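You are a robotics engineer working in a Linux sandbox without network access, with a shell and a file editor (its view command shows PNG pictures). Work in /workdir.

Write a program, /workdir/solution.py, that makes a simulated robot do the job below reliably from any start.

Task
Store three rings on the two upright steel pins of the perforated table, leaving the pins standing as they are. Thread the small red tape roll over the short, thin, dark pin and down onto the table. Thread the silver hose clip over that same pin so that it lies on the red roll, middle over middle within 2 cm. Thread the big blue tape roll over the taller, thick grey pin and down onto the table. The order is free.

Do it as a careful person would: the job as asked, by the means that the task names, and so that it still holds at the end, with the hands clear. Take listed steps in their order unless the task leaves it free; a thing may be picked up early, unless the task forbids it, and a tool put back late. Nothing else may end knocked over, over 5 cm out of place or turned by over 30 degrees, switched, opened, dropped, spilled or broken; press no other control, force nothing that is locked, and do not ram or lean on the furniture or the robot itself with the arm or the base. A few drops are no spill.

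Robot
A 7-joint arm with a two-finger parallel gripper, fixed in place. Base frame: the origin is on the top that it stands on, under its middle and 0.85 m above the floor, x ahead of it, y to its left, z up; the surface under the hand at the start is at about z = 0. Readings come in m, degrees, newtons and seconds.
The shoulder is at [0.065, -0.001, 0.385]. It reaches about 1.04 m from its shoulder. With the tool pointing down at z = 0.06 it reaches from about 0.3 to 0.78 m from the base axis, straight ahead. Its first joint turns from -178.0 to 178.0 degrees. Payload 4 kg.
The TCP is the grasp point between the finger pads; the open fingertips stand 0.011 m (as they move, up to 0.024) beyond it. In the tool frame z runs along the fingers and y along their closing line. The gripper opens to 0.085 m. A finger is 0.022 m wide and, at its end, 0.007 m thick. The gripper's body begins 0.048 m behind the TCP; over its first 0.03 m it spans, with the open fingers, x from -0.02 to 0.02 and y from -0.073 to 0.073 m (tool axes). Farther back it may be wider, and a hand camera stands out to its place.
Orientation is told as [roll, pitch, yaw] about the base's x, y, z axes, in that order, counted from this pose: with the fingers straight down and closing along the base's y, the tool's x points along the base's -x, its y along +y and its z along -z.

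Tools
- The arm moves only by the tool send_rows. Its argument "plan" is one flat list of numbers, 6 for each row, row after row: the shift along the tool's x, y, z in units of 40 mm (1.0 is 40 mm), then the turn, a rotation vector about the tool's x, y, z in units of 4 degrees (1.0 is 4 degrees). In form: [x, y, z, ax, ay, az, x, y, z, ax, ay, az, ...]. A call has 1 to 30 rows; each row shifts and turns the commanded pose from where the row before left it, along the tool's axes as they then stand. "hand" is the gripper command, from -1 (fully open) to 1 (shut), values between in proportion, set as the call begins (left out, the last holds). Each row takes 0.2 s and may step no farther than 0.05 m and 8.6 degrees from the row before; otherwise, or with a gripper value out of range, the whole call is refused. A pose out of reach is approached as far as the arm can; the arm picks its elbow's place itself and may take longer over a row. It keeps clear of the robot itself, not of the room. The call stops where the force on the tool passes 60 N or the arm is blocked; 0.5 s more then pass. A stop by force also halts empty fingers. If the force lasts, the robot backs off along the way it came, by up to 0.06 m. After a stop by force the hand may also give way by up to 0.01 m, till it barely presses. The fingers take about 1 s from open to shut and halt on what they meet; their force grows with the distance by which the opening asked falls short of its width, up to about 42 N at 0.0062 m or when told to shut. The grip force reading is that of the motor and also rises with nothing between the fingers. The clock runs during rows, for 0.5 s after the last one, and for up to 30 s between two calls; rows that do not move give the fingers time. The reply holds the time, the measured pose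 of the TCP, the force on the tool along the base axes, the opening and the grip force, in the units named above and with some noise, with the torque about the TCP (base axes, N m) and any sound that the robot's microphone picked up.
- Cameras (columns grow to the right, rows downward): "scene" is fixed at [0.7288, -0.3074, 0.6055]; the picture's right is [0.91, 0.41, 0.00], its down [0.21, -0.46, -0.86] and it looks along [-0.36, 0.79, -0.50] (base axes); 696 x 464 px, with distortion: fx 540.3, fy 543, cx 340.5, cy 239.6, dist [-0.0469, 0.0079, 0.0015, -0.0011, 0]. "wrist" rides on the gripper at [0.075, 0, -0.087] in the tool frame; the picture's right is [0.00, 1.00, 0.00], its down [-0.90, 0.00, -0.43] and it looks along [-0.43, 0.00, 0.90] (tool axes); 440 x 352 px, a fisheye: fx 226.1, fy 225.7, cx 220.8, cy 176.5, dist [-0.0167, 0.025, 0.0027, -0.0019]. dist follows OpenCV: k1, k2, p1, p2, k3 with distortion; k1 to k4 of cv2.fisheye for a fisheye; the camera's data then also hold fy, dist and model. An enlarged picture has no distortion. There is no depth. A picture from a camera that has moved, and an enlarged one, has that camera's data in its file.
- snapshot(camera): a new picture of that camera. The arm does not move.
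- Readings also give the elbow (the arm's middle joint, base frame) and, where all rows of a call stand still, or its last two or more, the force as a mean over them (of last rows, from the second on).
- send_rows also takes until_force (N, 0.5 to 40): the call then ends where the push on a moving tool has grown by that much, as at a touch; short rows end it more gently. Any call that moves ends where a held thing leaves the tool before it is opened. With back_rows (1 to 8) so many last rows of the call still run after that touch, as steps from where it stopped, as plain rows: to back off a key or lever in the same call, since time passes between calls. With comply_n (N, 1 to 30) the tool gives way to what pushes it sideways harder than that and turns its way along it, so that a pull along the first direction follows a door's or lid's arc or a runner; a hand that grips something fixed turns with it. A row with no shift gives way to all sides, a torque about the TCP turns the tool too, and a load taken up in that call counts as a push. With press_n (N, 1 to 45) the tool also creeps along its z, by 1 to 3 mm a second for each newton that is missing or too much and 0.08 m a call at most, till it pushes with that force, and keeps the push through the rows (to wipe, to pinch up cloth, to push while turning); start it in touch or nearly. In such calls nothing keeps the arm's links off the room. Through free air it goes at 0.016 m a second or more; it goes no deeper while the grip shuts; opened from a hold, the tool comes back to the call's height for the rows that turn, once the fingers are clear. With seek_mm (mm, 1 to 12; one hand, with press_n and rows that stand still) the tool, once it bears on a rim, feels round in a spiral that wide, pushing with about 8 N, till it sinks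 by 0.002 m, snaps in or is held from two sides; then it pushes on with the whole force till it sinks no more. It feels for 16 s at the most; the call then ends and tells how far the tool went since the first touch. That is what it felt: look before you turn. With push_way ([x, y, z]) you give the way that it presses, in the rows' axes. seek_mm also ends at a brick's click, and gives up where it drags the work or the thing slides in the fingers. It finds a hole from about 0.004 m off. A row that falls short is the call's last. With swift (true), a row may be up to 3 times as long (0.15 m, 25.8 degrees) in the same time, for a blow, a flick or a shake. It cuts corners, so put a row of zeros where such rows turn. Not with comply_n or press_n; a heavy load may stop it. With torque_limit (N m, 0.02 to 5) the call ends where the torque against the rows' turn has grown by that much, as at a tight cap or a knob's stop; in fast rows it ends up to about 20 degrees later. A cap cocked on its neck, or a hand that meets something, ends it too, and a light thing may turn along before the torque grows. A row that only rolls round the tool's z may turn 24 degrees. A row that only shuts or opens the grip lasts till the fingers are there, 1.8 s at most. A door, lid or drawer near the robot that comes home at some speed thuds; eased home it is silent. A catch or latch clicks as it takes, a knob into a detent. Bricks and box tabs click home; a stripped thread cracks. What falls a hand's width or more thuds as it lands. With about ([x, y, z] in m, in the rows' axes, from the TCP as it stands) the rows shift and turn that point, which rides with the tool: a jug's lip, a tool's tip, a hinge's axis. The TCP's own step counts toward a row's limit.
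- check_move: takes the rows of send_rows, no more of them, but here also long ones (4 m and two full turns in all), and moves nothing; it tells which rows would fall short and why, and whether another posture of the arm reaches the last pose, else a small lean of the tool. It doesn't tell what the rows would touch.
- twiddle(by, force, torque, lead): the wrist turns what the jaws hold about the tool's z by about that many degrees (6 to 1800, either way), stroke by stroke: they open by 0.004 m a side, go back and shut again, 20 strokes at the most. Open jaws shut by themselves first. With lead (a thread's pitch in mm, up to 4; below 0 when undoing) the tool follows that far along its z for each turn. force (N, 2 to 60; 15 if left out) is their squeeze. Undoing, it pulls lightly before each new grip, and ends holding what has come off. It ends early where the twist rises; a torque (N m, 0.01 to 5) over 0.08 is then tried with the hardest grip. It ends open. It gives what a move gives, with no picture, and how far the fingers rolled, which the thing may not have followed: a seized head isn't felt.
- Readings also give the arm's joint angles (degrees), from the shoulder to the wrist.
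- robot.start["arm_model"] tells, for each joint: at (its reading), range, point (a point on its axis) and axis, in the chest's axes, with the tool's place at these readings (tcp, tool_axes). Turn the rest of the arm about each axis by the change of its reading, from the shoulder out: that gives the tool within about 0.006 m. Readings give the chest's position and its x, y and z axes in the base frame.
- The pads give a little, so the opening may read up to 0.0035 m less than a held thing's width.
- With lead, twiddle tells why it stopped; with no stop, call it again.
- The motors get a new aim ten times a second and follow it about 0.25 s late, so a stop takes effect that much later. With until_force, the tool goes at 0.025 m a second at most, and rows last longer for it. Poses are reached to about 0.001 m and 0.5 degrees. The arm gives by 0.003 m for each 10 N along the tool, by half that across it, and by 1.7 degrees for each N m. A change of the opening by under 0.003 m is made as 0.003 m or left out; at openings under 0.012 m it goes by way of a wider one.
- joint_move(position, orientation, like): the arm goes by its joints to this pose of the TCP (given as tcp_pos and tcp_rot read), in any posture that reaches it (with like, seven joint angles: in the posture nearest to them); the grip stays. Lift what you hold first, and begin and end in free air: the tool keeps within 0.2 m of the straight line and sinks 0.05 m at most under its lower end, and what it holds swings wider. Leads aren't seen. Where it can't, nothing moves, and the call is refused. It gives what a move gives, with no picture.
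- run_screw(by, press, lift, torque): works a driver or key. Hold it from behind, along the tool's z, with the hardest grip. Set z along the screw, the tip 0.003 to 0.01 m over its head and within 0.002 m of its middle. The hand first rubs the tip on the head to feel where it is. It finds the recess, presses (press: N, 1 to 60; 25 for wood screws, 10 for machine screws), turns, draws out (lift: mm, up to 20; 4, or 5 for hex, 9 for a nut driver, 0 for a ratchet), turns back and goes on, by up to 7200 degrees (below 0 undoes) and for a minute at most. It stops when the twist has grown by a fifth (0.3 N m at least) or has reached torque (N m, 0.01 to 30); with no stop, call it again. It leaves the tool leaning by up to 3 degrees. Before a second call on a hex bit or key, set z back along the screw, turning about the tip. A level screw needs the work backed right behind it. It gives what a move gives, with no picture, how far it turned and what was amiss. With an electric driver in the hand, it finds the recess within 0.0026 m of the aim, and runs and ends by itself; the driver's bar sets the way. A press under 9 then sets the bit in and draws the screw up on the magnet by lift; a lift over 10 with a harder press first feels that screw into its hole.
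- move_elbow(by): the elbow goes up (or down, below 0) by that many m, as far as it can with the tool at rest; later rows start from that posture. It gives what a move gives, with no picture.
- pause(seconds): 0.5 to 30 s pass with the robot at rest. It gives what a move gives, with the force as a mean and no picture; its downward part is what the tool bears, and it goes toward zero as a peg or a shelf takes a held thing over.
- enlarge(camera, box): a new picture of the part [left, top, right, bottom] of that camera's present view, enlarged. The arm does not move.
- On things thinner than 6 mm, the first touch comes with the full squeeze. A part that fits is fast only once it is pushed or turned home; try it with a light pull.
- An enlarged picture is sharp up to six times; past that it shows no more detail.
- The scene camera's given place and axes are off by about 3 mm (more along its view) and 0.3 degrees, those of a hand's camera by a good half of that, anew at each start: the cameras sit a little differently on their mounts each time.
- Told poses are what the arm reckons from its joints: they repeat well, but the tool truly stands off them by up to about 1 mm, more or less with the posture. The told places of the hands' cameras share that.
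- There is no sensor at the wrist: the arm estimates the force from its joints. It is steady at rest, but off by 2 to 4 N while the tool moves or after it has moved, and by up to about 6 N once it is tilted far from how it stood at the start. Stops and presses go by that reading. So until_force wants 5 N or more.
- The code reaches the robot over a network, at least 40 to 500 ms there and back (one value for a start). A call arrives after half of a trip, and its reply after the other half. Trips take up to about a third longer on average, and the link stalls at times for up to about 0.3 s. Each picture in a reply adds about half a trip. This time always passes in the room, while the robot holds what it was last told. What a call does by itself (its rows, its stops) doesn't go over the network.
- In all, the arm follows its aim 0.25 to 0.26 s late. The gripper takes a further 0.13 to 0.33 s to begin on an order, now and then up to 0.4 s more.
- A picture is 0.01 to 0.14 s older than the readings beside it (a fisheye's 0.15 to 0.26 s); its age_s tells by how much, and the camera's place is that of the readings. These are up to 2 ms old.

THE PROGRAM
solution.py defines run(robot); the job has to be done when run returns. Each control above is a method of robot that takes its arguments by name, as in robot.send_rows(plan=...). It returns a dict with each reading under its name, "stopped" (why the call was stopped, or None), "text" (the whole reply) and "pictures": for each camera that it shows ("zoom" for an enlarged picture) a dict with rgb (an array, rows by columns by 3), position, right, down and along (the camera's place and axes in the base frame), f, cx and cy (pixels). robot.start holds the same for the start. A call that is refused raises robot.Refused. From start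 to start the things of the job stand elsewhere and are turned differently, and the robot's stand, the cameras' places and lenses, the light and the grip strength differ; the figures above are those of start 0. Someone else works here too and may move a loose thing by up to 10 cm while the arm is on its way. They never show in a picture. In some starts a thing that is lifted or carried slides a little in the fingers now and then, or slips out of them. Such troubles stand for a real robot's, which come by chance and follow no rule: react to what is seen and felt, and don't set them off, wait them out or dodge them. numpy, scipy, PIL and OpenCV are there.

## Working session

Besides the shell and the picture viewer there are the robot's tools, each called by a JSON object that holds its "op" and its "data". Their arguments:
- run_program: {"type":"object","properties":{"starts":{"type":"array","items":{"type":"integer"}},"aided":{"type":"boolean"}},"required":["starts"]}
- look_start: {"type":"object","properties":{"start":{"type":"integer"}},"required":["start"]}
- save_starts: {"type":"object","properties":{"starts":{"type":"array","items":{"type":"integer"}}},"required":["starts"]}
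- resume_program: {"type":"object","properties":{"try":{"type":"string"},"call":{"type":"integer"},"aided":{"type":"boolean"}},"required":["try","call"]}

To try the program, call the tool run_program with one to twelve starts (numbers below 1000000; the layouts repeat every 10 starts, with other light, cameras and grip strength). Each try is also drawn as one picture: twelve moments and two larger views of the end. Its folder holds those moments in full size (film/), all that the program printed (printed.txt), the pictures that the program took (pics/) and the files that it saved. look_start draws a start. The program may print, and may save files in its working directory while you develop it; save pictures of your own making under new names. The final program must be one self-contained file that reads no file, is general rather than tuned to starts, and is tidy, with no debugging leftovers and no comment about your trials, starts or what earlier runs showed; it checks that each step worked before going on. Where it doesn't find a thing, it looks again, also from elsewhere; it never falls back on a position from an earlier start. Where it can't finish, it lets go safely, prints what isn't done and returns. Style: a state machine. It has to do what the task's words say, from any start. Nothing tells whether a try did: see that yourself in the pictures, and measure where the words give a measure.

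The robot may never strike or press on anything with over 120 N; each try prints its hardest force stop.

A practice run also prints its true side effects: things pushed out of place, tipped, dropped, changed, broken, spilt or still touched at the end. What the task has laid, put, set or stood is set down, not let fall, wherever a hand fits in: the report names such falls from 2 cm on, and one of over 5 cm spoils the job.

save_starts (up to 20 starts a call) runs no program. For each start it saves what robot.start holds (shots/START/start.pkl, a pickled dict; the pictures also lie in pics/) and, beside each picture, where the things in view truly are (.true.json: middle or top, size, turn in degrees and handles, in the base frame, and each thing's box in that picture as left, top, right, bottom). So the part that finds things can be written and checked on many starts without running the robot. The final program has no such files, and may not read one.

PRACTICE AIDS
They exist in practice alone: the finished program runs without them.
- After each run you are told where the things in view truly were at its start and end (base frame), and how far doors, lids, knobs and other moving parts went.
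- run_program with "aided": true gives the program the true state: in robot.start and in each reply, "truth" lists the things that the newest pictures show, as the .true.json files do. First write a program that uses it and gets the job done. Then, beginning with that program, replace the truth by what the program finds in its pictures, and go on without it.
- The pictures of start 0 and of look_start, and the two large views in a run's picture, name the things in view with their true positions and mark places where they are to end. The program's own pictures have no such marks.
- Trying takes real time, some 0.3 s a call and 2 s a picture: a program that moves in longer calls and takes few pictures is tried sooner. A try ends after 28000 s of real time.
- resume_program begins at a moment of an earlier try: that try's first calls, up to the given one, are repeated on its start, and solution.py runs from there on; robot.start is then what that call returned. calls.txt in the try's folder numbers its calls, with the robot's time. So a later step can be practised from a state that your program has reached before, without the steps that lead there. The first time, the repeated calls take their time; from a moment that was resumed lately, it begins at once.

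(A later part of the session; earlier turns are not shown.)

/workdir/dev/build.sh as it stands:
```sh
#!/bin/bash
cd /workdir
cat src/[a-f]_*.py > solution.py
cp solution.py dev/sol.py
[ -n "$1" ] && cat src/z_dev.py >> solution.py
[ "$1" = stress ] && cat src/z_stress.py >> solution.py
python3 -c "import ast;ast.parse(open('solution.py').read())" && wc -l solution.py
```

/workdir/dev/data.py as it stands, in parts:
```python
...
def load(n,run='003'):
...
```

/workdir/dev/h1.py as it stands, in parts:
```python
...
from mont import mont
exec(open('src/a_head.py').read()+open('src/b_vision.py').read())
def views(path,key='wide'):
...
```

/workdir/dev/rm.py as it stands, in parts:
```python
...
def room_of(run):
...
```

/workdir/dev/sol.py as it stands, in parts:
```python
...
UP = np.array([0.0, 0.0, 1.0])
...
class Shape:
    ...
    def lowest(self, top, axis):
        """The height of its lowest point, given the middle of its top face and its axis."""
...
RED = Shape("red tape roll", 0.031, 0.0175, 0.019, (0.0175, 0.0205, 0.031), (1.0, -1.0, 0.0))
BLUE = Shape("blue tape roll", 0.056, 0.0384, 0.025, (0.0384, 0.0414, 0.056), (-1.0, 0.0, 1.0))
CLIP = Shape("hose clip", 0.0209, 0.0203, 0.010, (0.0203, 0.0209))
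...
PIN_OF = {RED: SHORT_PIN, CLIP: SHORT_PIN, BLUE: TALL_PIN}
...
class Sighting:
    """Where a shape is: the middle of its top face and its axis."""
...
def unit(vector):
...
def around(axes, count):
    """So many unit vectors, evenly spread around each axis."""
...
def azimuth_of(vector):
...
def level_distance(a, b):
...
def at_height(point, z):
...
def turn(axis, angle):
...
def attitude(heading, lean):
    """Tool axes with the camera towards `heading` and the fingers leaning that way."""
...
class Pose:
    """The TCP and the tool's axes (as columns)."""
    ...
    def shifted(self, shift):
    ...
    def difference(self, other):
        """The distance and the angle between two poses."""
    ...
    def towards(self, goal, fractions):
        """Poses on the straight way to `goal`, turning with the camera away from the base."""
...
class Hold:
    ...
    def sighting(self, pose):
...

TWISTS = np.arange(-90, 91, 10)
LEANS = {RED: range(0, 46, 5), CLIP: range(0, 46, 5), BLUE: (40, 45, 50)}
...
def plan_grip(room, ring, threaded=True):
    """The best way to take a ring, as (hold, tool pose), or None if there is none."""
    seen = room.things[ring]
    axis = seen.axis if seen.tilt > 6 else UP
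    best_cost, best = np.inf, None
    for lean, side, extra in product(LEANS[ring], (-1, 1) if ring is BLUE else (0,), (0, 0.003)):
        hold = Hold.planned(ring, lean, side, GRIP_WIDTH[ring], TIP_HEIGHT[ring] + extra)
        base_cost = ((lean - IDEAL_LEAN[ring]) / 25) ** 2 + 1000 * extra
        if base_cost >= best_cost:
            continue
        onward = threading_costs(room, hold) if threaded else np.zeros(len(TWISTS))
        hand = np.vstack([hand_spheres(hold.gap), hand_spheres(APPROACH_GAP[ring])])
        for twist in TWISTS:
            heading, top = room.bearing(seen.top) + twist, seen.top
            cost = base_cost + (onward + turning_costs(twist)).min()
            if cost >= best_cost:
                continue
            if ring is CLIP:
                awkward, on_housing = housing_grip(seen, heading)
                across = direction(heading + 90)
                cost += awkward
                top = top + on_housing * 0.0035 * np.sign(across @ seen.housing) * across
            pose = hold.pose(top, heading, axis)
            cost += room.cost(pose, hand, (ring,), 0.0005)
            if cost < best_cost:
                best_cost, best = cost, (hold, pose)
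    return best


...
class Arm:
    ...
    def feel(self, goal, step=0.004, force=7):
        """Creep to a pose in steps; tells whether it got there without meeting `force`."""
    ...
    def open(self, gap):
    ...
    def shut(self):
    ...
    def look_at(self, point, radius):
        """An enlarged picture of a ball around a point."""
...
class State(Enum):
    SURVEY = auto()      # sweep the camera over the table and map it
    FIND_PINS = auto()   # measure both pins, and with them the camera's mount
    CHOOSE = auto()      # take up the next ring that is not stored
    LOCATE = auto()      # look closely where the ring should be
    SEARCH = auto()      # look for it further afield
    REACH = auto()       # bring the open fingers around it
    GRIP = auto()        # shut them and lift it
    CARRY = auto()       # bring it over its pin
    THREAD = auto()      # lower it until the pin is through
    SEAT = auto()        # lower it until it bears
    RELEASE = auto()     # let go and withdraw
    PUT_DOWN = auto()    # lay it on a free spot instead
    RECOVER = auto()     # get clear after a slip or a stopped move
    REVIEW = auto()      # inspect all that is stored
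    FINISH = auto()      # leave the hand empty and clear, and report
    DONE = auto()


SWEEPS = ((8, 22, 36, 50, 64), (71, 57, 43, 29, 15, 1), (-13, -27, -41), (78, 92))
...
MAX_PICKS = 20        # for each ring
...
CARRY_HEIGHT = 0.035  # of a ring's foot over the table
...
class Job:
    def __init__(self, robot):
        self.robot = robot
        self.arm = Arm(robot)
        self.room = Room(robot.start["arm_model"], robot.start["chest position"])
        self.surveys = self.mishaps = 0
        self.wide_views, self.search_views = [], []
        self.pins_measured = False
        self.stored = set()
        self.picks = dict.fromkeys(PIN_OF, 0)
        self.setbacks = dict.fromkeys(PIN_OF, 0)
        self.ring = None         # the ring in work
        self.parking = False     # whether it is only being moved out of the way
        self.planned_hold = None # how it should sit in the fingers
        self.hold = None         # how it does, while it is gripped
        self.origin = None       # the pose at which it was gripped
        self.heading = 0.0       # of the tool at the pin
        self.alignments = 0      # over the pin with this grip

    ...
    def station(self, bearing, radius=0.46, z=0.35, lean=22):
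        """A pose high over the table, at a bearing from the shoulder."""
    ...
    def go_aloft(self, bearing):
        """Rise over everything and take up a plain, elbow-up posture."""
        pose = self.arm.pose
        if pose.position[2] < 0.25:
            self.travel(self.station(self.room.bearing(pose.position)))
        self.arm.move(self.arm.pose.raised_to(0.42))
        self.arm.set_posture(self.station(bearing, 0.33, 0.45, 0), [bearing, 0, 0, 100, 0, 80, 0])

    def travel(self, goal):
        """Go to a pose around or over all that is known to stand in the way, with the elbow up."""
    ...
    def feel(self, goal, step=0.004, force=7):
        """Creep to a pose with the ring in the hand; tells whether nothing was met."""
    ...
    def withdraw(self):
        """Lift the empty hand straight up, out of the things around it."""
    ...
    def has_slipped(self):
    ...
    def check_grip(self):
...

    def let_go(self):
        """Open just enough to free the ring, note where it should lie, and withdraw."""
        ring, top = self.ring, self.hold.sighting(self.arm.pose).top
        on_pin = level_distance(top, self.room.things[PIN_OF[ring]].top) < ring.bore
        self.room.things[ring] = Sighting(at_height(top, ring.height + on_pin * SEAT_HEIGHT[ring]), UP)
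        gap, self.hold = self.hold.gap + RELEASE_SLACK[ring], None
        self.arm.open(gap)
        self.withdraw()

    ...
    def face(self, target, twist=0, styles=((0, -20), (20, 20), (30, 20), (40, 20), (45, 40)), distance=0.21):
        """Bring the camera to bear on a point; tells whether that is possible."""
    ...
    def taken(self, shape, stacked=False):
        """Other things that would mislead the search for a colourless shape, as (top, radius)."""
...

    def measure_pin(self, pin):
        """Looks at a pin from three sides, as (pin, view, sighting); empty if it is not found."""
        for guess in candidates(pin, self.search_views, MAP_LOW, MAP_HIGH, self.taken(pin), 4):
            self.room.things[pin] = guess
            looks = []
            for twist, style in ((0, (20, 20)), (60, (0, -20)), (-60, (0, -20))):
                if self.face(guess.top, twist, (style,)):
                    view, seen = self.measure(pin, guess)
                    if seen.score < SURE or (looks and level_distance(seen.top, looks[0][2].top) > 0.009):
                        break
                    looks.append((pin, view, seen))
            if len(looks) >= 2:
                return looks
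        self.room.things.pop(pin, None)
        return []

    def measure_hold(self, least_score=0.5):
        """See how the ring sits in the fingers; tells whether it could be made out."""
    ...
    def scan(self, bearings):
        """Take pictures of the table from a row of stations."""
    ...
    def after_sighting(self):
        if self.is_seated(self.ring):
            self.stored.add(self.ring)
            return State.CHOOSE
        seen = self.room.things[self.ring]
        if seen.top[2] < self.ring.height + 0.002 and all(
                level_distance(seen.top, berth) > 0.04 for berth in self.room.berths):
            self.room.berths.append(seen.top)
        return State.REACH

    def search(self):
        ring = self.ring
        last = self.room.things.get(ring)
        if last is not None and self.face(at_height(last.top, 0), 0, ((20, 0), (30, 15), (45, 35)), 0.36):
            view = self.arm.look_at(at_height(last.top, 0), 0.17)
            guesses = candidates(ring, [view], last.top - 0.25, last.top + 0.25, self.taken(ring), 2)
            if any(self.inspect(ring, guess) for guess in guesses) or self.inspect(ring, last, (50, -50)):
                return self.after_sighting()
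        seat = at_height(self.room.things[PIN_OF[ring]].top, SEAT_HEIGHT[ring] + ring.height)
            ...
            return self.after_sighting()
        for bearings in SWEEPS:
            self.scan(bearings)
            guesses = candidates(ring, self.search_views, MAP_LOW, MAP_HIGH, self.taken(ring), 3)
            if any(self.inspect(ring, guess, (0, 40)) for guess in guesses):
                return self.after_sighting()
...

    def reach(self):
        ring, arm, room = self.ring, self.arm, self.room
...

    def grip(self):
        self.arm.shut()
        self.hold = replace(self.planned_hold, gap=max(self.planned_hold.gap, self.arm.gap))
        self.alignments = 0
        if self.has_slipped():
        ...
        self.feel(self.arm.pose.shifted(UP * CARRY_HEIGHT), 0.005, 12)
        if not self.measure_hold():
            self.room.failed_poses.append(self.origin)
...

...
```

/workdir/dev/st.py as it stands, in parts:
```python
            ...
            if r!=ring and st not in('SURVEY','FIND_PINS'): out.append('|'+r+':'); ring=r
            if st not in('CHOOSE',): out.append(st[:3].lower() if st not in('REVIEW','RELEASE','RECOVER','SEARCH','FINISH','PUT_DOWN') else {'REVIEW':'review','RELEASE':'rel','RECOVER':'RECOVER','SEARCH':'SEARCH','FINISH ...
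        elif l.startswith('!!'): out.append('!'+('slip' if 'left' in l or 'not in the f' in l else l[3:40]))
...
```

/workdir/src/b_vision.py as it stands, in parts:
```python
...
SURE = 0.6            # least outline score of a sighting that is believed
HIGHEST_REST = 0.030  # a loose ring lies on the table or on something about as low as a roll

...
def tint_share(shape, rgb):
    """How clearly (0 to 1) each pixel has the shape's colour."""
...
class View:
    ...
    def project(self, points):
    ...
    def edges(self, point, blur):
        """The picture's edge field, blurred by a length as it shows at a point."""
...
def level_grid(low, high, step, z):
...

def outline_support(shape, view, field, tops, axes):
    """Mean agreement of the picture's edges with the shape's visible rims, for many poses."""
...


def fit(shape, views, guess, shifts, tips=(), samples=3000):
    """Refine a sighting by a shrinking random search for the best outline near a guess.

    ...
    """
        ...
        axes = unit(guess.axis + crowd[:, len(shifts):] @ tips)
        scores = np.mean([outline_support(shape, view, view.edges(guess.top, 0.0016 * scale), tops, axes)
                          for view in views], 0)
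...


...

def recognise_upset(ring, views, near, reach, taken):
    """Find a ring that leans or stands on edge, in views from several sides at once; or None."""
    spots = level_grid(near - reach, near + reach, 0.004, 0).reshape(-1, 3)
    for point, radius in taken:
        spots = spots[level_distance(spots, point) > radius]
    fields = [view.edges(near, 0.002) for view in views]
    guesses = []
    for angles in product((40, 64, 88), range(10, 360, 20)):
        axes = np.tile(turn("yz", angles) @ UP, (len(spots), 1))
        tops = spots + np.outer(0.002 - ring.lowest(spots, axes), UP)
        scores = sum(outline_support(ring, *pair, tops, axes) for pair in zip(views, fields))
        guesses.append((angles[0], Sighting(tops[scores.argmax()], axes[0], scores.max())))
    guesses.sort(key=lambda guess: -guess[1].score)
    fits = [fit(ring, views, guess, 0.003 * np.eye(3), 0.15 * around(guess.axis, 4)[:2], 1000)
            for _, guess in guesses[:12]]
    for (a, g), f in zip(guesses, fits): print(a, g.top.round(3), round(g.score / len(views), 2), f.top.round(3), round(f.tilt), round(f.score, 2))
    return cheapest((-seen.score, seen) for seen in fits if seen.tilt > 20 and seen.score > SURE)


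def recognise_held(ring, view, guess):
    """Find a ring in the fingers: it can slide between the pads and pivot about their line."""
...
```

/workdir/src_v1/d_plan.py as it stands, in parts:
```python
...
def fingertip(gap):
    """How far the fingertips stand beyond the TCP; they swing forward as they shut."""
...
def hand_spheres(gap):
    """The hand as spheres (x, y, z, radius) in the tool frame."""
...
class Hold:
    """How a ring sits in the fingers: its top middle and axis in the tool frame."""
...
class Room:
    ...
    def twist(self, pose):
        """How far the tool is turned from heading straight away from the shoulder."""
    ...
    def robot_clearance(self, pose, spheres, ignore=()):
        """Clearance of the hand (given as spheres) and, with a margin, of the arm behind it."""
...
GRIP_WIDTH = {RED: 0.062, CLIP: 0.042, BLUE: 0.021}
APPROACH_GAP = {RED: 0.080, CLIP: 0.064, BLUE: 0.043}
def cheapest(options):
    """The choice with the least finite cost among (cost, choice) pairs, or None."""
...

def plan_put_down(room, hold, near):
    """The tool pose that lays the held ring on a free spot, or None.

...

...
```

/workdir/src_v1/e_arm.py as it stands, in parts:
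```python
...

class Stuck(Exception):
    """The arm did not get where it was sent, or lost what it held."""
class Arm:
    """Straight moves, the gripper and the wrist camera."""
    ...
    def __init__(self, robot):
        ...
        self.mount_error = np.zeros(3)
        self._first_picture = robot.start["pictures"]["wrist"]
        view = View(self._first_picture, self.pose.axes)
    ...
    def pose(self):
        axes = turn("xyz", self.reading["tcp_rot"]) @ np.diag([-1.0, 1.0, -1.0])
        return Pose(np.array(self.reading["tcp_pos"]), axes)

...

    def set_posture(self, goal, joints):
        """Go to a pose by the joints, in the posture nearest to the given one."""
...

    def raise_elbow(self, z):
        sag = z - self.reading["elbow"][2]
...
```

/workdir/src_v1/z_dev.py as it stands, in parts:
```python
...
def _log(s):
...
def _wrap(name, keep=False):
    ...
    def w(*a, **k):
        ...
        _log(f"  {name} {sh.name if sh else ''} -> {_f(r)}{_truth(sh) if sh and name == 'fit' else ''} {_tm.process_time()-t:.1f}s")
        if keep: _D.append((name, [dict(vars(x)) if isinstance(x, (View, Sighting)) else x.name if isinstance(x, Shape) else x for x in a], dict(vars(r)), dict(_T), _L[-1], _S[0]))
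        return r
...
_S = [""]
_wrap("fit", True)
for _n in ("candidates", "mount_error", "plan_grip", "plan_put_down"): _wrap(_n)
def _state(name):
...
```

View /tmp/m.png

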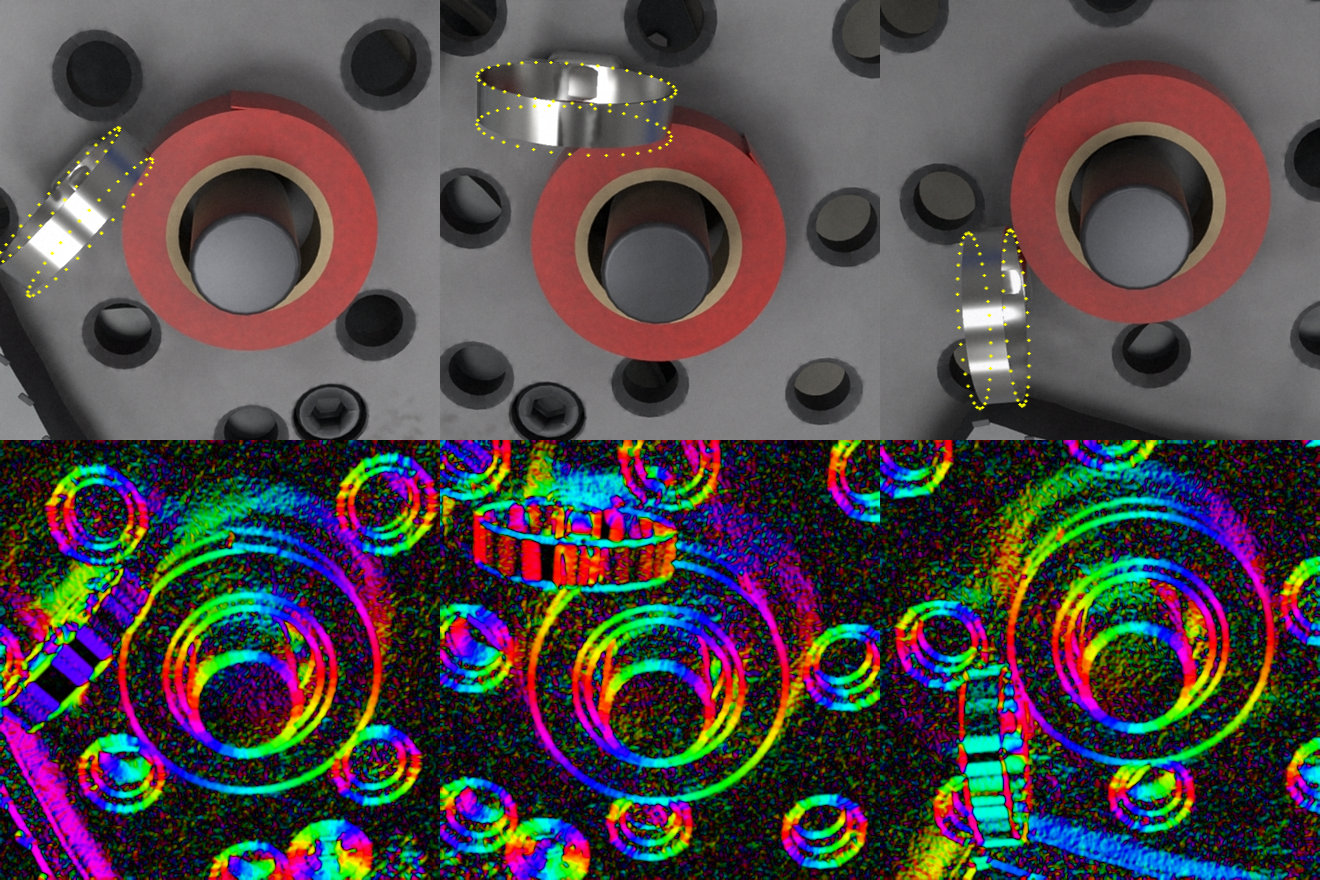

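```bash
cd /workdir && python3 - <<'E'
p='src/b_vision.py'; s=open(p).read()
old=s[s.index('def outline_support('):s.index('def fit(')]
new='''def edge_agreement(field, pixels, steps):
    """How well (-1 to 1) the edges at some pixels run along the given steps."""
    du, dv = steps[..., 0], steps[..., 1]
    edge = cv2.remap(field, pixels, None, cv2.INTER_LINEAR)
    return (edge[..., 0] * (dv * dv - du * du) - edge[..., 1] * 2 * du * dv) / (du * du + dv * dv + 1e-9)


def outline_support(shape, view, field, tops, axes):
    """Mean agreement of the picture's edges with the shape's visible rims, for many poses."""
    averted = np.sum((view.position - tops) * axes, 1, keepdims=True) < 0
    tops, axes = tops - averted * shape.height * axes, np.where(averted, -axes, axes)
    outward = around(axes, 48)
    circles = [(rim, 0.0, 0) for rim in shape.rims] + [(shape.radius, shape.height, 1)]
    if shape.bore:
        circles.append((shape.bore, shape.height, -1))
    total, weights = 0, 0
    for radius, depth, facing in circles:
        points = (tops - depth * axes)[:, None] + radius * outward
        pixels = view.project(points)
        agreement = edge_agreement(field, pixels, np.roll(pixels, 1, 1) - np.roll(pixels, -1, 1))
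        weight = np.ones_like(agreement)
        if facing:
            weight *= 0.5 * (facing * np.einsum("ijk,ijk->ij", view.position - points, outward) > 0)
        total, weights = total + (agreement * weight).sum(1), weights + weight.sum(1)
    return total / weights


def side_support(ring, view, field, tops, axes):
    """The same for a ring seen from the side, where its wall shows its colour or streaks of light."""
    outward = around(axes, 24)
    upper, lower = (view.project((tops - share * ring.height * axes)[:, None] + ring.radius * outward)
                    for share in (0.3, 0.7))
    if ring.tint:
        wall = tint_share(ring, cv2.remap(view.rgb, (upper + lower) / 2, None, cv2.INTER_LINEAR))
    else:
        wall = edge_agreement(field, (upper + lower) / 2, upper - lower)
    facing = np.maximum(np.einsum("ik,ijk->ij", view.position - tops, outward), 1e-6)
    return 0.4 * np.average(wall, 1, facing) + 0.6 * outline_support(ring, view, field, tops, axes)


'''
s=s.replace(old,new)
s=s.replace("samples=3000):","samples=3000, support=outline_support):").replace("np.mean([outline_support(shape","np.mean([support(shape")
s=s.replace("scores = sum(outline_support(ring, *pair","scores = sum(side_support(ring, *pair")
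s=s.replace("[:2], 1000)","[:2], 1000, side_support)")
s=s.replace("seen.score > SURE)\n","seen.score > 0.2)\n")
open(p,'w').write(s)
E
dev/build.sh dev; python3 dev/up.py
```

```text
1431 solution.py
88 [0.478 0.43  0.023] 0.22 [0.479 0.431 0.031] 89 0.48
88 [0.478 0.442 0.023] 0.2 [0.48 0.44 0.03] 91 0.47
40 [0.522 0.406 0.023] 0.14 [0.523 0.408 0.021] 43 0.23
64 [0.522 0.406 0.025] 0.13 [0.524 0.402 0.027] 69 0.26
64 [0.51  0.414 0.025] 0.13 [0.509 0.41  0.026] 76 0.25
40 [0.522 0.406 0.023] 0.13 [0.524 0.405 0.021] 46 0.23
64 [0.514 0.414 0.025] 0.13 [0.51  0.413 0.033] 52 0.29
64 [0.478 0.422 0.025] 0.13 [0.479 0.426 0.029] 75 0.32
64 [0.522 0.398 0.025] 0.13 [0.523 0.398 0.024] 68 0.23
40 [0.486 0.426 0.023] 0.12 [0.486 0.428 0.025] 40 0.22
40 [0.51  0.414 0.023] 0.12 [0.51  0.41  0.028] 44 0.26
64 [0.518 0.41  0.025] 0.12 [0.516 0.412 0.022] 73 0.25
[0, 3, 4] [0.47966717 0.43553228 0.03060348] [-0.04542226 -0.99890895  0.01085032] 0.475565921248273 16.109535694122314 {'name': 'hose clip', 'centre': [0.48, 0.437, 0.024], 'size': [0.042, 0.049, 0.012], 'yaw': 178.0, 'tilt': 92, 'foot_top_z': [0.0, 0.049]}
3
64 [0.53  0.418 0.025] 0.25 [0.528 0.418 0.022] 63 0.62
64 [0.53  0.418 0.025] 0.24 [0.528 0.418 0.022] 63 0.62
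40 [0.526 0.414 0.023] 0.22 [0.526 0.416 0.025] 49 0.55
40 [0.526 0.414 0.023] 0.21 [0.526 0.416 0.024] 49 0.55
40 [0.526 0.41  0.023] 0.2 [0.524 0.415 0.02 ] 14 0.53
40 [0.526 0.414 0.023] 0.2 [0.526 0.416 0.024] 49 0.55
40 [0.522 0.414 0.023] 0.19 [0.526 0.416 0.024] 49 0.55
40 [0.53  0.41  0.023] 0.19 [0.53  0.412 0.021] 45 0.34
40 [0.518 0.426 0.023] 0.19 [0.516 0.426 0.027] 42 0.3
64 [0.526 0.398 0.025] 0.18 [0.522 0.396 0.024] 71 0.41
40 [0.526 0.41  0.023] 0.18 [0.524 0.415 0.019] 13 0.52
64 [0.518 0.422 0.025] 0.18 [0.518 0.424 0.029] 62 0.32
[0.52502091 0.41521397 0.02000724] [0.6893932  0.56280865 0.456052  ] 0.62202880309712 {'name': 'hose clip', 'centre': [0.522, 0.419, 0.018], 'size': [0.042, 0.049, 0.012], 'yaw': -4.0, 'tilt': 118, 'foot_top_z': [-0.01, 0.046]}
```

```bash
cd /workdir && python3 - <<'E'
def sub(p,*pairs):
    s=open(p).read()
    for a,b in pairs:
        assert s.count(a)==1,(p,a,s.count(a))
        s=s.replace(a,b)
    open(p,'w').write(s)
s=open('src/b_vision.py').read()
old=s[s.index('def recognise_upset('):s.index('def recognise_held')]
sub('src/b_vision.py',(old,'''def recognise_upset(ring, views, near, reach, taken):
    """Find a ring that leans or stands on edge, in views from several sides at once; or None."""
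    spots = level_grid(near - reach, near + reach, 0.004, 0).reshape(-1, 3)
    for point, radius in taken:
        spots = spots[level_distance(spots, point) > radius]
    fields = [view.edges(near, 0.002) for view in views]
    guesses = []
    for angles in product((40, 64, 88), range(10, 360, 20)):
        axes = np.tile(turn("yz", angles) @ UP, (len(spots), 1))
        tops = spots + np.outer(0.003 - ring.lowest(spots, axes), UP)
        scores = sum(side_support(ring, *pair, tops, axes) for pair in zip(views, fields))
        guesses.append(Sighting(tops[scores.argmax()], axes[0], scores.max()))
    fits = [fit(ring, views, guess, 0.003 * np.eye(3), 0.15 * around(guess.axis, 4)[:2], 1000, side_support)
            for guess in sorted(guesses, key=lambda guess: -guess.score)[:8]]
    best = max(fits, key=lambda seen: seen.score * (seen.tilt > LEANING))
    return best if best.tilt > LEANING and best.score > 0.4 else None


'''),
('''HIGHEST_REST = 0.030 ''','''LEANING = 20          # tilt from which a single view can be read in two ways
HIGHEST_REST = 0.030 '''))

sub('src/d_plan.py',('''def plan_put_down(''','''def plan_righting(room, ring):
    """A grip across a ring that leans or stands on edge, as (hold, tool pose), or None.

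    The hold understates a steep tilt: laid down as if level, the ring topples flat by itself.
    """
    seen, width = room.things[ring], GRIP_WIDTH[ring]
    middle = seen.top - seen.axis * ring.height / 2
    hand = np.vstack([hand_spheres(width), hand_spheres(APPROACH_GAP[ring])])
    options = []
    for sense, lean, ahead, depth in product((0, 180), range(-40, 41, 10), (-0.007, 0, 0.007), (0.004, 0.008)):
        axes = attitude(azimuth_of(seen.axis) + sense, lean)
        in_tool = np.array([ahead, 0, fingertip(width) - depth])
        pose = Pose(middle - axes @ in_tool, axes)
        x, _, z = seen.axis @ axes
        axis = turn("y", np.clip(np.degrees(np.arctan(x / z)), -40, 40)) @ -UP
        cost = room.cost(pose, hand, (ring,), 0.0005) + (lean / 40) ** 2 + 50 * abs(ahead) - 200 * depth
        options.append((cost, (Hold(ring, in_tool + axis * ring.height / 2, axis, width), pose)))
    return cheapest(options) if APPROACH_GAP[ring] > 2 * ring.radius else None


def plan_put_down('''))

s=open('src/e_arm.py').read()
old=s[s.index('    def set_posture('):s.index('    def raise_elbow')]
sub('src/e_arm.py',(old,'''    def pose_at(self, joints):
        """The tool's pose at some joint angles, by the arm's model."""
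        model, pose = self.robot.start["arm_model"], self._first_pose
        points = np.add(model["point"], self.robot.start["chest position"])
        rotations = Rotation.from_rotvec((joints - model["at"])[:, None] * model["axis"], degrees=True)
        for point, rotation in zip(points[::-1], rotations.as_matrix()[::-1]):
            pose = Pose(point + rotation @ (pose.position - point), rotation @ pose.axes)
        return pose

    def set_posture(self, goal):
        """Turn the joints to the given angles, in legs short enough to keep the tool near its way."""
        start = np.array(self.reading["joint angles"])
        for joints in np.linspace(start, goal, int(abs(goal - start).max() / 50) + 2)[1:]:
            pose = self.pose_at(joints)
            angles = Rotation.from_matrix(pose.axes @ TOOL_AT_ZERO).as_euler("xyz", degrees=True)
            self.reading = self.robot.joint_move(position=pose.position.tolist(), orientation=angles.tolist(),
                                                 like=joints.tolist())

'''),
('''@ np.diag([-1.0, 1.0, -1.0])
        return Pose''','''@ TOOL_AT_ZERO
        return Pose'''),
('''        self._first_picture = robot''','''        self._first_pose = self.pose
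        self._first_picture = robot'''),
('''class Stuck(''','''TOOL_AT_ZERO = np.diag([-1.0, 1.0, -1.0])   # the tool's axes at zero roll, pitch and yaw


class Stuck('''))
E
dev/build.sh dev; cat > /tmp/t.py <<'E'
import sys,time; sys.path.insert(0,'dev')
from rm import *
class R: start=pickle.load(open('shots/0/start.pkl','rb'))
a=Arm(R); np.set_printoptions(precision=3,suppress=True)
for q in ([70,0,0,100,0,80,0],[70,0,0,90,0,90,0],[0,-5,0,90,0,95,0],[0,-3,0,95,0,88,0],[161,39,108,103,126,-76,-129],[28,78,-11,65,-73,34,126]):
    p=a.pose_at(np.array(q)); print(q,p.position,np.hypot(*(p.position[:2]-[.06,0])),p.heading,p.axes[:,2])
for q0 in ([161,39,108,103,126,-76,-129],[6,60,-72,67,90,27,41]):
  for q in np.linspace(q0,[98,0,0,100,0,80,0],9): print(a.pose_at(q).position,end=' ')
  print()
room=room_of('011_start28'); room.things[RED]=Sighting(np.array([.499,.398,.019]),UP)
for mid,ax in (([0.4797,0.4355,0.0306],[-0.045,-0.9989,0.01]),([0.525,0.4152,0.02],[0.689,0.563,0.456])):
    ax=unit(np.array(ax)); room.things[CLIP]=Sighting(np.array(mid)+.005*ax,ax)
    t=time.time(); pl=plan_righting(room,CLIP)
    if pl:
        h,p=pl; print(h.top,h.axis,p.position,room.twist(p),p.axes[:,2],room.robot_clearance(p,hand_spheres(.064),(CLIP,)),time.time()-t)
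        room.berths=[np.array([.56,.09,0]),np.array([.655,.478,0])]; q=plan_put_down(room,h,p.position); print(q.position,q.axes[:,2],q.axes@p.axes.T@ax)
    else: print(None)
E
python3 /tmp/t.py
```

```text
1467 solution.py
[70, 0, 0, 100, 0, 80, 0] [0.165 0.291 0.442] 0.3094976660480188 70.03654927247004 [ 0.001  0.001 -1.   ]
[70, 0, 0, 90, 0, 90, 0] [0.166 0.296 0.496] 0.31427714797978096 70.03780732523725 [ 0.001  0.001 -1.   ]
[0, -5, 0, 90, 0, 95, 0] [0.336 0.001 0.522] 0.2764327407930969 0.03850555227336372 [ 0.001 -0.    -1.   ]
[0, -3, 0, 95, 0, 88, 0] [0.352 0.001 0.485] 0.292088556687207 0.03757639134943247 [ 0.001 -0.    -1.   ]
[161, 39, 108, 103, 126, -76, -129] [-0.003  0.459  0.423] 0.46335762002445535 97.91274855025677 [-0.049  0.382 -0.923]
[28, 78, -11, 65, -73, 34, 126] [0.558 0.566 0.029] 0.7543747022888178 91.6540904843373 [-0.016  0.764 -0.645]
[-0.003  0.459  0.423] [0.004 0.571 0.451] [0.039 0.647 0.498] [0.103 0.676 0.536] [0.17  0.658 0.539] [0.205 0.603 0.507] [0.185 0.522 0.462] [0.113 0.423 0.433] [0.016 0.306 0.442] 
[0.716 0.537 0.46 ] [0.597 0.599 0.426] [0.486 0.618 0.401] [0.387 0.604 0.39 ] [0.301 0.567 0.391] [0.223 0.514 0.399] [0.15  0.451 0.412] [0.081 0.381 0.426] [0.016 0.306 0.442] 
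[0.003 0.    0.015] [ 0.643  0.    -0.766] [0.48  0.439 0.049] 41.16353863614884 [-0.008 -0.173 -0.985] 0.01334217178525 0.09288239479064941
[0.591 0.229 0.019] [ 0.281  0.578 -0.766] [-0.285 -0.585 -0.76 ]
[-0.004  0.     0.011] [ 0.643  0.    -0.766] [0.528 0.418 0.035] -2.4917718282437136 [ 0.134  0.11  -0.985] 0.009016460001698125 0.08115863800048828
[0.595 0.236 0.021] [ 0.281  0.578 -0.766] [0.238 0.488 0.84 ]
```

View /workdir/start0/pics/000_scene.png

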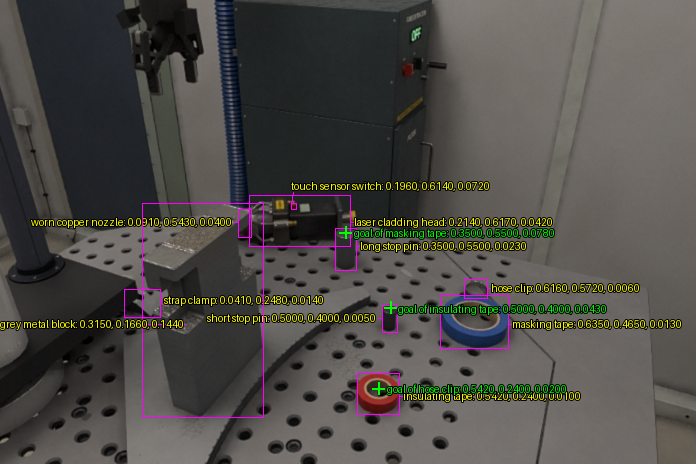

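```bash
cd /workdir && python3 - <<'E'
import json,glob
for t in json.load(open(glob.glob('shots/0/**/*scene*.true.json',recursive=True)[0])):
    print(t) if isinstance(t,dict) else print(t)
E
python3 - <<'E'
import numpy as np,cv2,glob
f=sorted(glob.glob('/tmp/hm_*.npy'))[-1]; h=np.load(f); print(f,h.max())
i,j=np.unravel_index(h.argmax(),h.shape); print(-.1+i*.005,-.6+j*.005); print(h[50:75,230:255].max())
E
```

```text
time_s
things
/tmp/hm_011_start29.npy 0.272
0.32499999999999996 0.21000000000000008
0.188
```

```bash
cd /workdir && cat > dev/sub.py <<'E'
def sub(p,*pairs):
    s=open(p).read()
    for a,b in pairs:
        assert s.count(a)==1,(p,a,s.count(a))
        s=s.replace(a,b)
    open(p,'w').write(s)
def part(p,a,b):
    s=open(p).read(); i=s.index(a); return s[i:s.index(b,i)]
E
python3 - <<'E'
import sys; sys.path.insert(0,'dev')
from sub import *
sub('src/f_job.py',
('''        self.arm.set_posture(self.station(bearing, 0.33, 0.45, 0), [bearing, 0, 0, 100, 0, 80, 0])
''','''        with suppress(self.robot.Refused):   # a twisted arm is less handy, but it still works
            self.arm.set_posture(np.array([bearing, 0, 0, 100, 0, 80, 0]))
'''),
('''    REACH = auto() ''','''    RIGHT = auto()       # pick it up to lay it flat, if it leans or stands on edge
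    REACH = auto() '''),
('''    def measure_pin(self, pin):''','''    def inspect_upset(self, ring):
        """Look around the ring's last place from three sides; tells whether it lies askew there."""
        near = at_height(self.room.things[ring].top, ring.radius)
        views = [self.arm.look_at(near, ring.radius + 0.06) for twist in (0, 60, -60) if self.face(near, twist)]
        seen = len(views) > 1 and recognise_upset(ring, views, near, 0.06, self.taken(ring))
        if seen:
            self.room.things[ring] = seen
        return bool(seen)

    def measure_pin(self, pin):'''),
('''        seen = self.room.things[self.ring]
        if seen.top[2] <''','''        seen = self.room.things[self.ring]
        if seen.tilt > LEANING and self.ring in SPANNED and self.inspect_upset(self.ring):
            return State.RIGHT
        if seen.top[2] <'''),
('''        for bearings in SWEEPS:
            self.scan(bearings)
            guesses''','''        if self.picks[ring] and ring in SPANNED and self.inspect_upset(ring):
            return State.RIGHT
        for bearings in SWEEPS:
            self.scan(bearings)
            guesses'''),
('''    def reach(self):''','''    def right(self):
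        ring, arm = self.ring, self.arm
        plan = plan_righting(self.room, ring)
        if plan is None or self.picks[ring] == MAX_PICKS:
            return State.REACH
        self.picks[ring] += 1
        self.planned_hold, self.origin = plan
        self.parking = True
        arm.open(APPROACH_GAP[ring])
        self.travel(self.origin.shifted(UP * 0.045))
        if not arm.feel(self.origin, 0.003, 7):
            self.room.failed_poses.append(self.origin)
            self.withdraw()
            return State.CHOOSE
        self.lift()
        return State.PUT_DOWN

    def reach(self):'''),
(part('src/f_job.py','    def grip(self):','        if not self.measure_hold():'),'''    def grip(self):
        self.alignments = 0
        self.lift()
'''),
('''    def let_go(self):''','''    def lift(self):
        """Shut the fingers on the ring and raise it off its place."""
        self.arm.shut()
        self.hold = replace(self.planned_hold, gap=max(self.planned_hold.gap, self.arm.gap))
        if self.has_slipped():
            self.room.failed_poses.append(self.origin)
        self.check_grip()
        self.feel(self.arm.pose.shifted(UP * CARRY_HEIGHT), 0.005, 12)

    def let_go(self):'''),
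('''        self.planned_hold = None # how''','''        self.planned = None      # how'''),
)
s=open('src/f_job.py').read().replace('self.planned_hold','self.planned'); open('src/f_job.py','w').write(s)
sub('src/d_plan.py',(" if APPROACH_GAP[ring] > 2 * ring.radius else None",""),
("(-1, 1) if ring is BLUE else (0,)","(0,) if ring in SPANNED else (-1, 1)"),
("TWISTS = np","SPANNED = (RED, CLIP)   # these fit between the fingers; the blue roll is pinched by its wall\nTWISTS = np"))
sub('src/z_dev.py',('''dict(vars(x)) if isinstance(x, (View, Sighting)) else''','''{k: v for k, v in vars(x[0]).items() if k[0] != "_"} if isinstance(x, list) and x and isinstance(x[0], View) else dict(vars(x)) if isinstance(x, Sighting) else'''),
('''x.name if isinstance(x, Shape) else x for x in a]''','''x.name if isinstance(x, Shape) else None if callable(x) else x for x in a]'''),
('''"plan_grip", "plan_put_down"): _wrap(_n)''','''"plan_grip", "plan_put_down", "plan_righting", "recognise_upset"): _wrap(_n)'''))
E
cat > src/z_stress.py <<'E'

# ---- practice-only fault injection: drop the small rings near their pin
_rng = np.random.default_rng(); _drops = {}
_move = Arm.move; _J = []
_init = Job.__init__
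def _i(s, r): _init(s, r); _J.append(s)
Job.__init__ = _i
_N = {RED: 2, CLIP: 5, BLUE: 0}
def _m(s, goal, speed=0.2):
    job = _J[0]
    if job.hold and _S[0] == "carry" and _drops.get(job.ring, 0) < _N[job.ring]:
        pin = job.room.things[PIN_OF[job.ring]].top
        if level_distance(job.hold.sighting(goal).top, pin) < 0.02:
            d = s.pose.difference(goal)[0]
            want = _rng.uniform(job.ring.bore - 0.010, job.ring.radius + PIN_OF[job.ring].radius + 0.005)
            if d > want + 0.002:
                _drops[job.ring] = _drops.get(job.ring, 0) + 1
                mid = s.pose.towards(goal, [1 - want / d])[0]
                _move(s, mid, speed); _log(f"!! INJECT {want*1000:.0f}")
                s.open(job.hold.gap + 0.012); s.shut()
                raise Stuck("injected, not in the fingers")
    return _move(s, goal, speed)
Arm.move = _m
E
sed -i "s/'RECOVER','SEARCH','FINISH','PUT_DOWN') else {/'RECOVER','SEARCH','FINISH','PUT_DOWN','RIGHT') else {'RIGHT':'RIGHT',/" dev/st.py
dev/build.sh stress; python3 -m pyflakes dev/sol.py 2>&1 | head
```

```text
1527 solution.py
python3.13: No module named pyflakes
```

{"op": "run_program", "data": {"starts": [48,49,50,51,52,53], "aided": true}}

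```text
start 48: the program ran to its end; ended at 740 s after 376 calls; force stops 0; side effects: insulating tape tipped; picture: runs/015_start48/film.png
truly, at the start (base frame, m): insulating tape middle [0.56, 0.091, 0.01], turned -87.0 degrees; short stop pin middle [0.5, 0.4, 0.005], turned 90.0 degrees; hose clip middle [0.502, 0.46, 0.006], turned 131.0 degrees; masking tape middle [0.655, 0.478, 0.013], turned -170.0 degrees; long stop pin middle [0.35, 0.55, 0.023], turned 90.0 degrees; grey metal block middle [0.315, 0.166, 0.144], turned 90.0 degrees; steel base plate middle [0.284, 0.169, 0.01], turned 90.0 degrees
truly, at the end (base frame, m): insulating tape middle [0.498, 0.4, 0.01], turned 108.0 degrees; short stop pin middle [0.499, 0.4, 0.005], turned 90.0 degrees; hose clip middle [0.499, 0.397, 0.025], turned -13.0 degrees; masking tape middle [0.361, 0.541, 0.013], turned -144.0 degrees; long stop pin middle [0.35, 0.55, 0.023], turned 90.0 degrees; fibre dust cap middle [0.309, 0.676, 0.04], turned -59.0 degrees; touch sensor switch middle [0.196, 0.614, 0.072], slid to 0.0 (shut 0.0, open 0.012); laser cladding head middle [0.214, 0.617, 0.042], turned -59.0 degrees; worn copper nozzle middle [0.091, 0.543, 0.04], turned -59.0 degrees; grey metal block middle [0.315, 0.166, 0.144], turned 90.0 degrees; steel base plate middle [0.284, 0.169, 0.01], turned 90.0 degrees
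truly, parts that move: touch sensor switch slides from 0 (shut) to 12 (open) mm: 0 at the start, 0 to 0 on the way, 0 at the end
All three rings are stored on their pins.

start 49: the program ran to its end; ended at 1412 s after 627 calls; force stops 0; side effects: none; picture: runs/015_start49/film.png
truly, at the start (base frame, m): insulating tape middle [0.565, 0.215, 0.01], turned -173.0 degrees; short stop pin middle [0.5, 0.4, 0.005], turned 90.0 degrees; hose clip middle [0.439, 0.663, 0.006], turned -60.0 degrees; masking tape middle [0.611, 0.471, 0.013], turned -49.0 degrees; long stop pin middle [0.35, 0.55, 0.023], turned 90.0 degrees; grey metal block middle [0.315, 0.166, 0.144], turned 90.0 degrees; steel base plate middle [0.284, 0.169, 0.01], turned 90.0 degrees
truly, at the end (base frame, m): insulating tape middle [0.5, 0.4, 0.01], turned 54.0 degrees; short stop pin middle [0.5, 0.4, 0.005], turned 45.0 degrees; hose clip middle [0.495, 0.398, 0.025], turned -94.0 degrees; masking tape middle [0.359, 0.539, 0.013], turned -28.0 degrees; long stop pin middle [0.35, 0.55, 0.023], turned 90.0 degrees; fibre dust cap middle [0.309, 0.676, 0.04], turned -59.0 degrees; touch sensor switch middle [0.196, 0.614, 0.072], slid to 0.0 (shut 0.0, open 0.012); laser cladding head middle [0.214, 0.617, 0.042], turned -59.0 degrees; worn copper nozzle middle [0.091, 0.543, 0.04], turned -59.0 degrees; grey metal block middle [0.315, 0.166, 0.144], turned 90.0 degrees; steel base plate middle [0.284, 0.169, 0.01], turned 90.0 degrees; flange nut middle [0.05, 0.25, 0.052], turned 90.0 degrees
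truly, parts that move: touch sensor switch slides from 0 (shut) to 12 (open) mm: 0 at the start, 0 to 0 on the way, 0 at the end
All three rings are stored on their pins.

start 50: the program ran to its end; ended at 2035 s after 877 calls; force stops 0; side effects: hose clip tipped; picture: runs/015_start50/film.png
truly, at the start (base frame, m): insulating tape middle [0.542, 0.24, 0.01], turned -17.0 degrees; short stop pin middle [0.5, 0.4, 0.005], turned 90.0 degrees; hose clip middle [0.616, 0.572, 0.006], turned -178.0 degrees; masking tape middle [0.635, 0.465, 0.013], turned -79.0 degrees; long stop pin middle [0.35, 0.55, 0.023], turned 90.0 degrees; grey metal block middle [0.316, 0.166, 0.144], turned 90.0 degrees; steel base plate middle [0.284, 0.169, 0.01], turned 90.0 degrees; touch sensor switch middle [0.196, 0.614, 0.072], slid to 0.0 (shut 0.0, open 0.012); laser cladding head middle [0.214, 0.617, 0.042], turned -59.0 degrees; flange nut middle [0.05, 0.25, 0.052], turned 90.0 degrees; worn copper nozzle middle [0.091, 0.543, 0.04], turned -59.0 degrees; fibre dust cap middle [0.309, 0.676, 0.04], turned -59.0 degrees; strap clamp middle [0.041, 0.248, 0.014], turned 102.0 degrees
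truly, at the end (base frame, m): insulating tape middle [0.501, 0.401, 0.01], turned -35.0 degrees; short stop pin middle [0.499, 0.4, 0.005], turned 67.0 degrees; hose clip middle [0.455, 0.383, 0.024], turned -35.0 degrees; masking tape middle [0.361, 0.543, 0.013], turned -56.0 degrees; long stop pin middle [0.35, 0.55, 0.023], turned 90.0 degrees; fibre dust cap middle [0.309, 0.676, 0.04], turned -59.0 degrees; touch sensor switch middle [0.196, 0.614, 0.072], slid to 0.0 (shut 0.0, open 0.012); laser cladding head middle [0.214, 0.617, 0.042], turned -59.0 degrees; worn copper nozzle middle [0.091, 0.543, 0.04], turned -59.0 degrees; grey metal block middle [0.316, 0.166, 0.144], turned 90.0 degrees; steel base plate middle [0.284, 0.169, 0.01], turned 90.0 degrees; flange nut middle [0.05, 0.25, 0.052], turned 90.0 degrees
truly, parts that move: touch sensor switch slides from 0 (shut) to 12 (open) mm: 0 at the start, 0 to 0 on the way, 0 at the end
Not done: the hose clip is not stored on the short pin.

start 51: the program ran to its end; ended at 484 s after 265 calls; force stops 0; side effects: hose clip tipped; insulating tape tipped; picture: runs/015_start51/film.png
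truly, at the start (base frame, m): insulating tape middle [0.594, 0.356, 0.01], turned -49.0 degrees; short stop pin middle [0.5, 0.4, 0.005], turned 90.0 degrees; hose clip middle [0.48, 0.566, 0.006], turned 169.0 degrees; masking tape middle [0.609, 0.61, 0.013], turned 144.0 degrees; long stop pin middle [0.35, 0.55, 0.023], turned 90.0 degrees; worn copper nozzle middle [0.091, 0.543, 0.04], turned -59.0 degrees; touch sensor switch middle [0.196, 0.614, 0.072], slid to 0.0 (shut 0.0, open 0.012); laser cladding head middle [0.214, 0.617, 0.042], turned -59.0 degrees; flange nut middle [0.05, 0.25, 0.052], turned 90.0 degrees; strap clamp middle [0.041, 0.248, 0.014], turned 102.0 degrees; fibre dust cap middle [0.309, 0.676, 0.04], turned -59.0 degrees; grey metal block middle [0.315, 0.166, 0.144], turned 90.0 degrees
truly, at the end (base frame, m): insulating tape middle [0.499, 0.399, 0.01], turned -173.0 degrees; short stop pin middle [0.5, 0.4, 0.005], turned 103.0 degrees; hose clip middle [0.498, 0.406, 0.024], turned -25.0 degrees; masking tape middle [0.345, 0.538, 0.013], turned 167.0 degrees; long stop pin middle [0.35, 0.55, 0.023], turned 90.0 degrees; fibre dust cap middle [0.309, 0.676, 0.04], turned -59.0 degrees; touch sensor switch middle [0.196, 0.614, 0.072], slid to 0.0 (shut 0.0, open 0.012); laser cladding head middle [0.214, 0.617, 0.042], turned -59.0 degrees; worn copper nozzle middle [0.091, 0.543, 0.04], turned -59.0 degrees; grey metal block middle [0.315, 0.166, 0.144], turned 90.0 degrees; steel base plate middle [0.284, 0.169, 0.01], turned 90.0 degrees; flange nut middle [0.05, 0.25, 0.052], turned 90.0 degrees
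truly, parts that move: touch sensor switch slides from 0 (shut) to 12 (open) mm: 0 at the start, 0 to 0 on the way, 0 at the end
All three rings are stored on their pins.

start 52: the program ran to its end; ended at 2396 s after 1100 calls; force stops 0; side effects: hose clip tipped; picture: runs/015_start52/film.png
truly, at the start (base frame, m): insulating tape middle [0.588, 0.427, 0.01], turned -147.0 degrees; short stop pin middle [0.5, 0.4, 0.005], turned 90.0 degrees; hose clip middle [0.442, 0.601, 0.006], turned 180.0 degrees; masking tape middle [0.672, 0.287, 0.013], turned -15.0 degrees; long stop pin middle [0.35, 0.55, 0.023], turned 90.0 degrees; worn copper nozzle middle [0.091, 0.543, 0.04], turned -59.0 degrees; flange nut middle [0.05, 0.25, 0.052], turned 90.0 degrees; touch sensor switch middle [0.196, 0.614, 0.072], slid to 0.0 (shut 0.0, open 0.012); grey metal block middle [0.315, 0.166, 0.144], turned 90.0 degrees; laser cladding head middle [0.214, 0.617, 0.042], turned -59.0 degrees; strap clamp middle [0.041, 0.248, 0.014], turned 102.0 degrees; steel base plate middle [0.284, 0.169, 0.01], turned 90.0 degrees; fibre dust cap middle [0.309, 0.676, 0.04], turned -59.0 degrees
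truly, at the end (base frame, m): insulating tape middle [0.5, 0.4, 0.01], turned 151.0 degrees; short stop pin middle [0.5, 0.4, 0.005], turned 90.0 degrees; hose clip middle [0.544, 0.386, 0.024], turned -92.0 degrees; masking tape middle [0.36, 0.544, 0.013], turned 26.0 degrees; long stop pin middle [0.35, 0.55, 0.023], turned 90.0 degrees; fibre dust cap middle [0.309, 0.676, 0.04], turned -59.0 degrees; touch sensor switch middle [0.196, 0.614, 0.072], slid to 0.0 (shut 0.0, open 0.012); laser cladding head middle [0.214, 0.617, 0.042], turned -59.0 degrees; worn copper nozzle middle [0.091, 0.543, 0.04], turned -59.0 degrees; grey metal block middle [0.315, 0.166, 0.144], turned 90.0 degrees; steel base plate middle [0.284, 0.169, 0.01], turned 90.0 degrees; flange nut middle [0.05, 0.25, 0.052], turned 90.0 degrees
truly, parts that move: touch sensor switch slides from 0 (shut) to 12 (open) mm: 0 at the start, 0 to 0 on the way, 0 at the end; degreaser bottle trigger turns from 0 (shut) to 20 (open) degrees: -0 at the start, -0 to -0 on the way, -0 at the end; gauge lifting lever turns from 0 (shut) to 60 (open) degrees: 60 at the start, 60 to 60 on the way, 60 at the end; gauge plunger slides from 0 (shut) to 40 (open) mm: 35.1 at the start, 35.1 to 35.1 on the way, 35.1 at the end
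Not done: the hose clip is not stored on the short pin.

start 53: the program ran to its end; ended at 2024 s after 895 calls; force stops 0; side effects: hose clip tipped; insulating tape tipped; picture: runs/015_start53/film.png
truly, at the start (base frame, m): insulating tape middle [0.57, 0.09, 0.01], turned 174.0 degrees; short stop pin middle [0.5, 0.4, 0.005], turned 90.0 degrees; hose clip middle [0.556, 0.641, 0.006], turned 148.0 degrees; masking tape middle [0.64, 0.466, 0.013], turned -159.0 degrees; long stop pin middle [0.35, 0.55, 0.023], turned 90.0 degrees; grey metal block middle [0.316, 0.166, 0.144], turned 90.0 degrees; steel base plate middle [0.284, 0.169, 0.01], turned 90.0 degrees; touch sensor switch middle [0.196, 0.614, 0.072], slid to 0.0 (shut 0.0, open 0.012); laser cladding head middle [0.214, 0.617, 0.042], turned -59.0 degrees; fibre dust cap middle [0.309, 0.676, 0.04], turned -59.0 degrees
truly, at the end (base frame, m): insulating tape middle [0.499, 0.4, 0.01], turned 161.0 degrees; short stop pin middle [0.5, 0.4, 0.005], turned 91.0 degrees; hose clip middle [0.51, 0.448, 0.018], turned -36.0 degrees; masking tape middle [0.36, 0.544, 0.013], turned -135.0 degrees; long stop pin middle [0.35, 0.55, 0.023], turned 90.0 degrees; fibre dust cap middle [0.309, 0.676, 0.04], turned -59.0 degrees; touch sensor switch middle [0.196, 0.614, 0.072], slid to 0.0 (shut 0.0, open 0.012); laser cladding head middle [0.214, 0.617, 0.042], turned -59.0 degrees; worn copper nozzle middle [0.091, 0.543, 0.04], turned -59.0 degrees; grey metal block middle [0.316, 0.166, 0.144], turned 90.0 degrees; steel base plate middle [0.284, 0.169, 0.01], turned 90.0 degrees; flange nut middle [0.05, 0.25, 0.052], turned 90.0 degrees
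truly, parts that move: touch sensor switch slides from 0 (shut) to 12 (open) mm: 0 at the start, 0 to 0 on the way, 0 at the end
Not done: the hose clip is not stored on the short pin.
```

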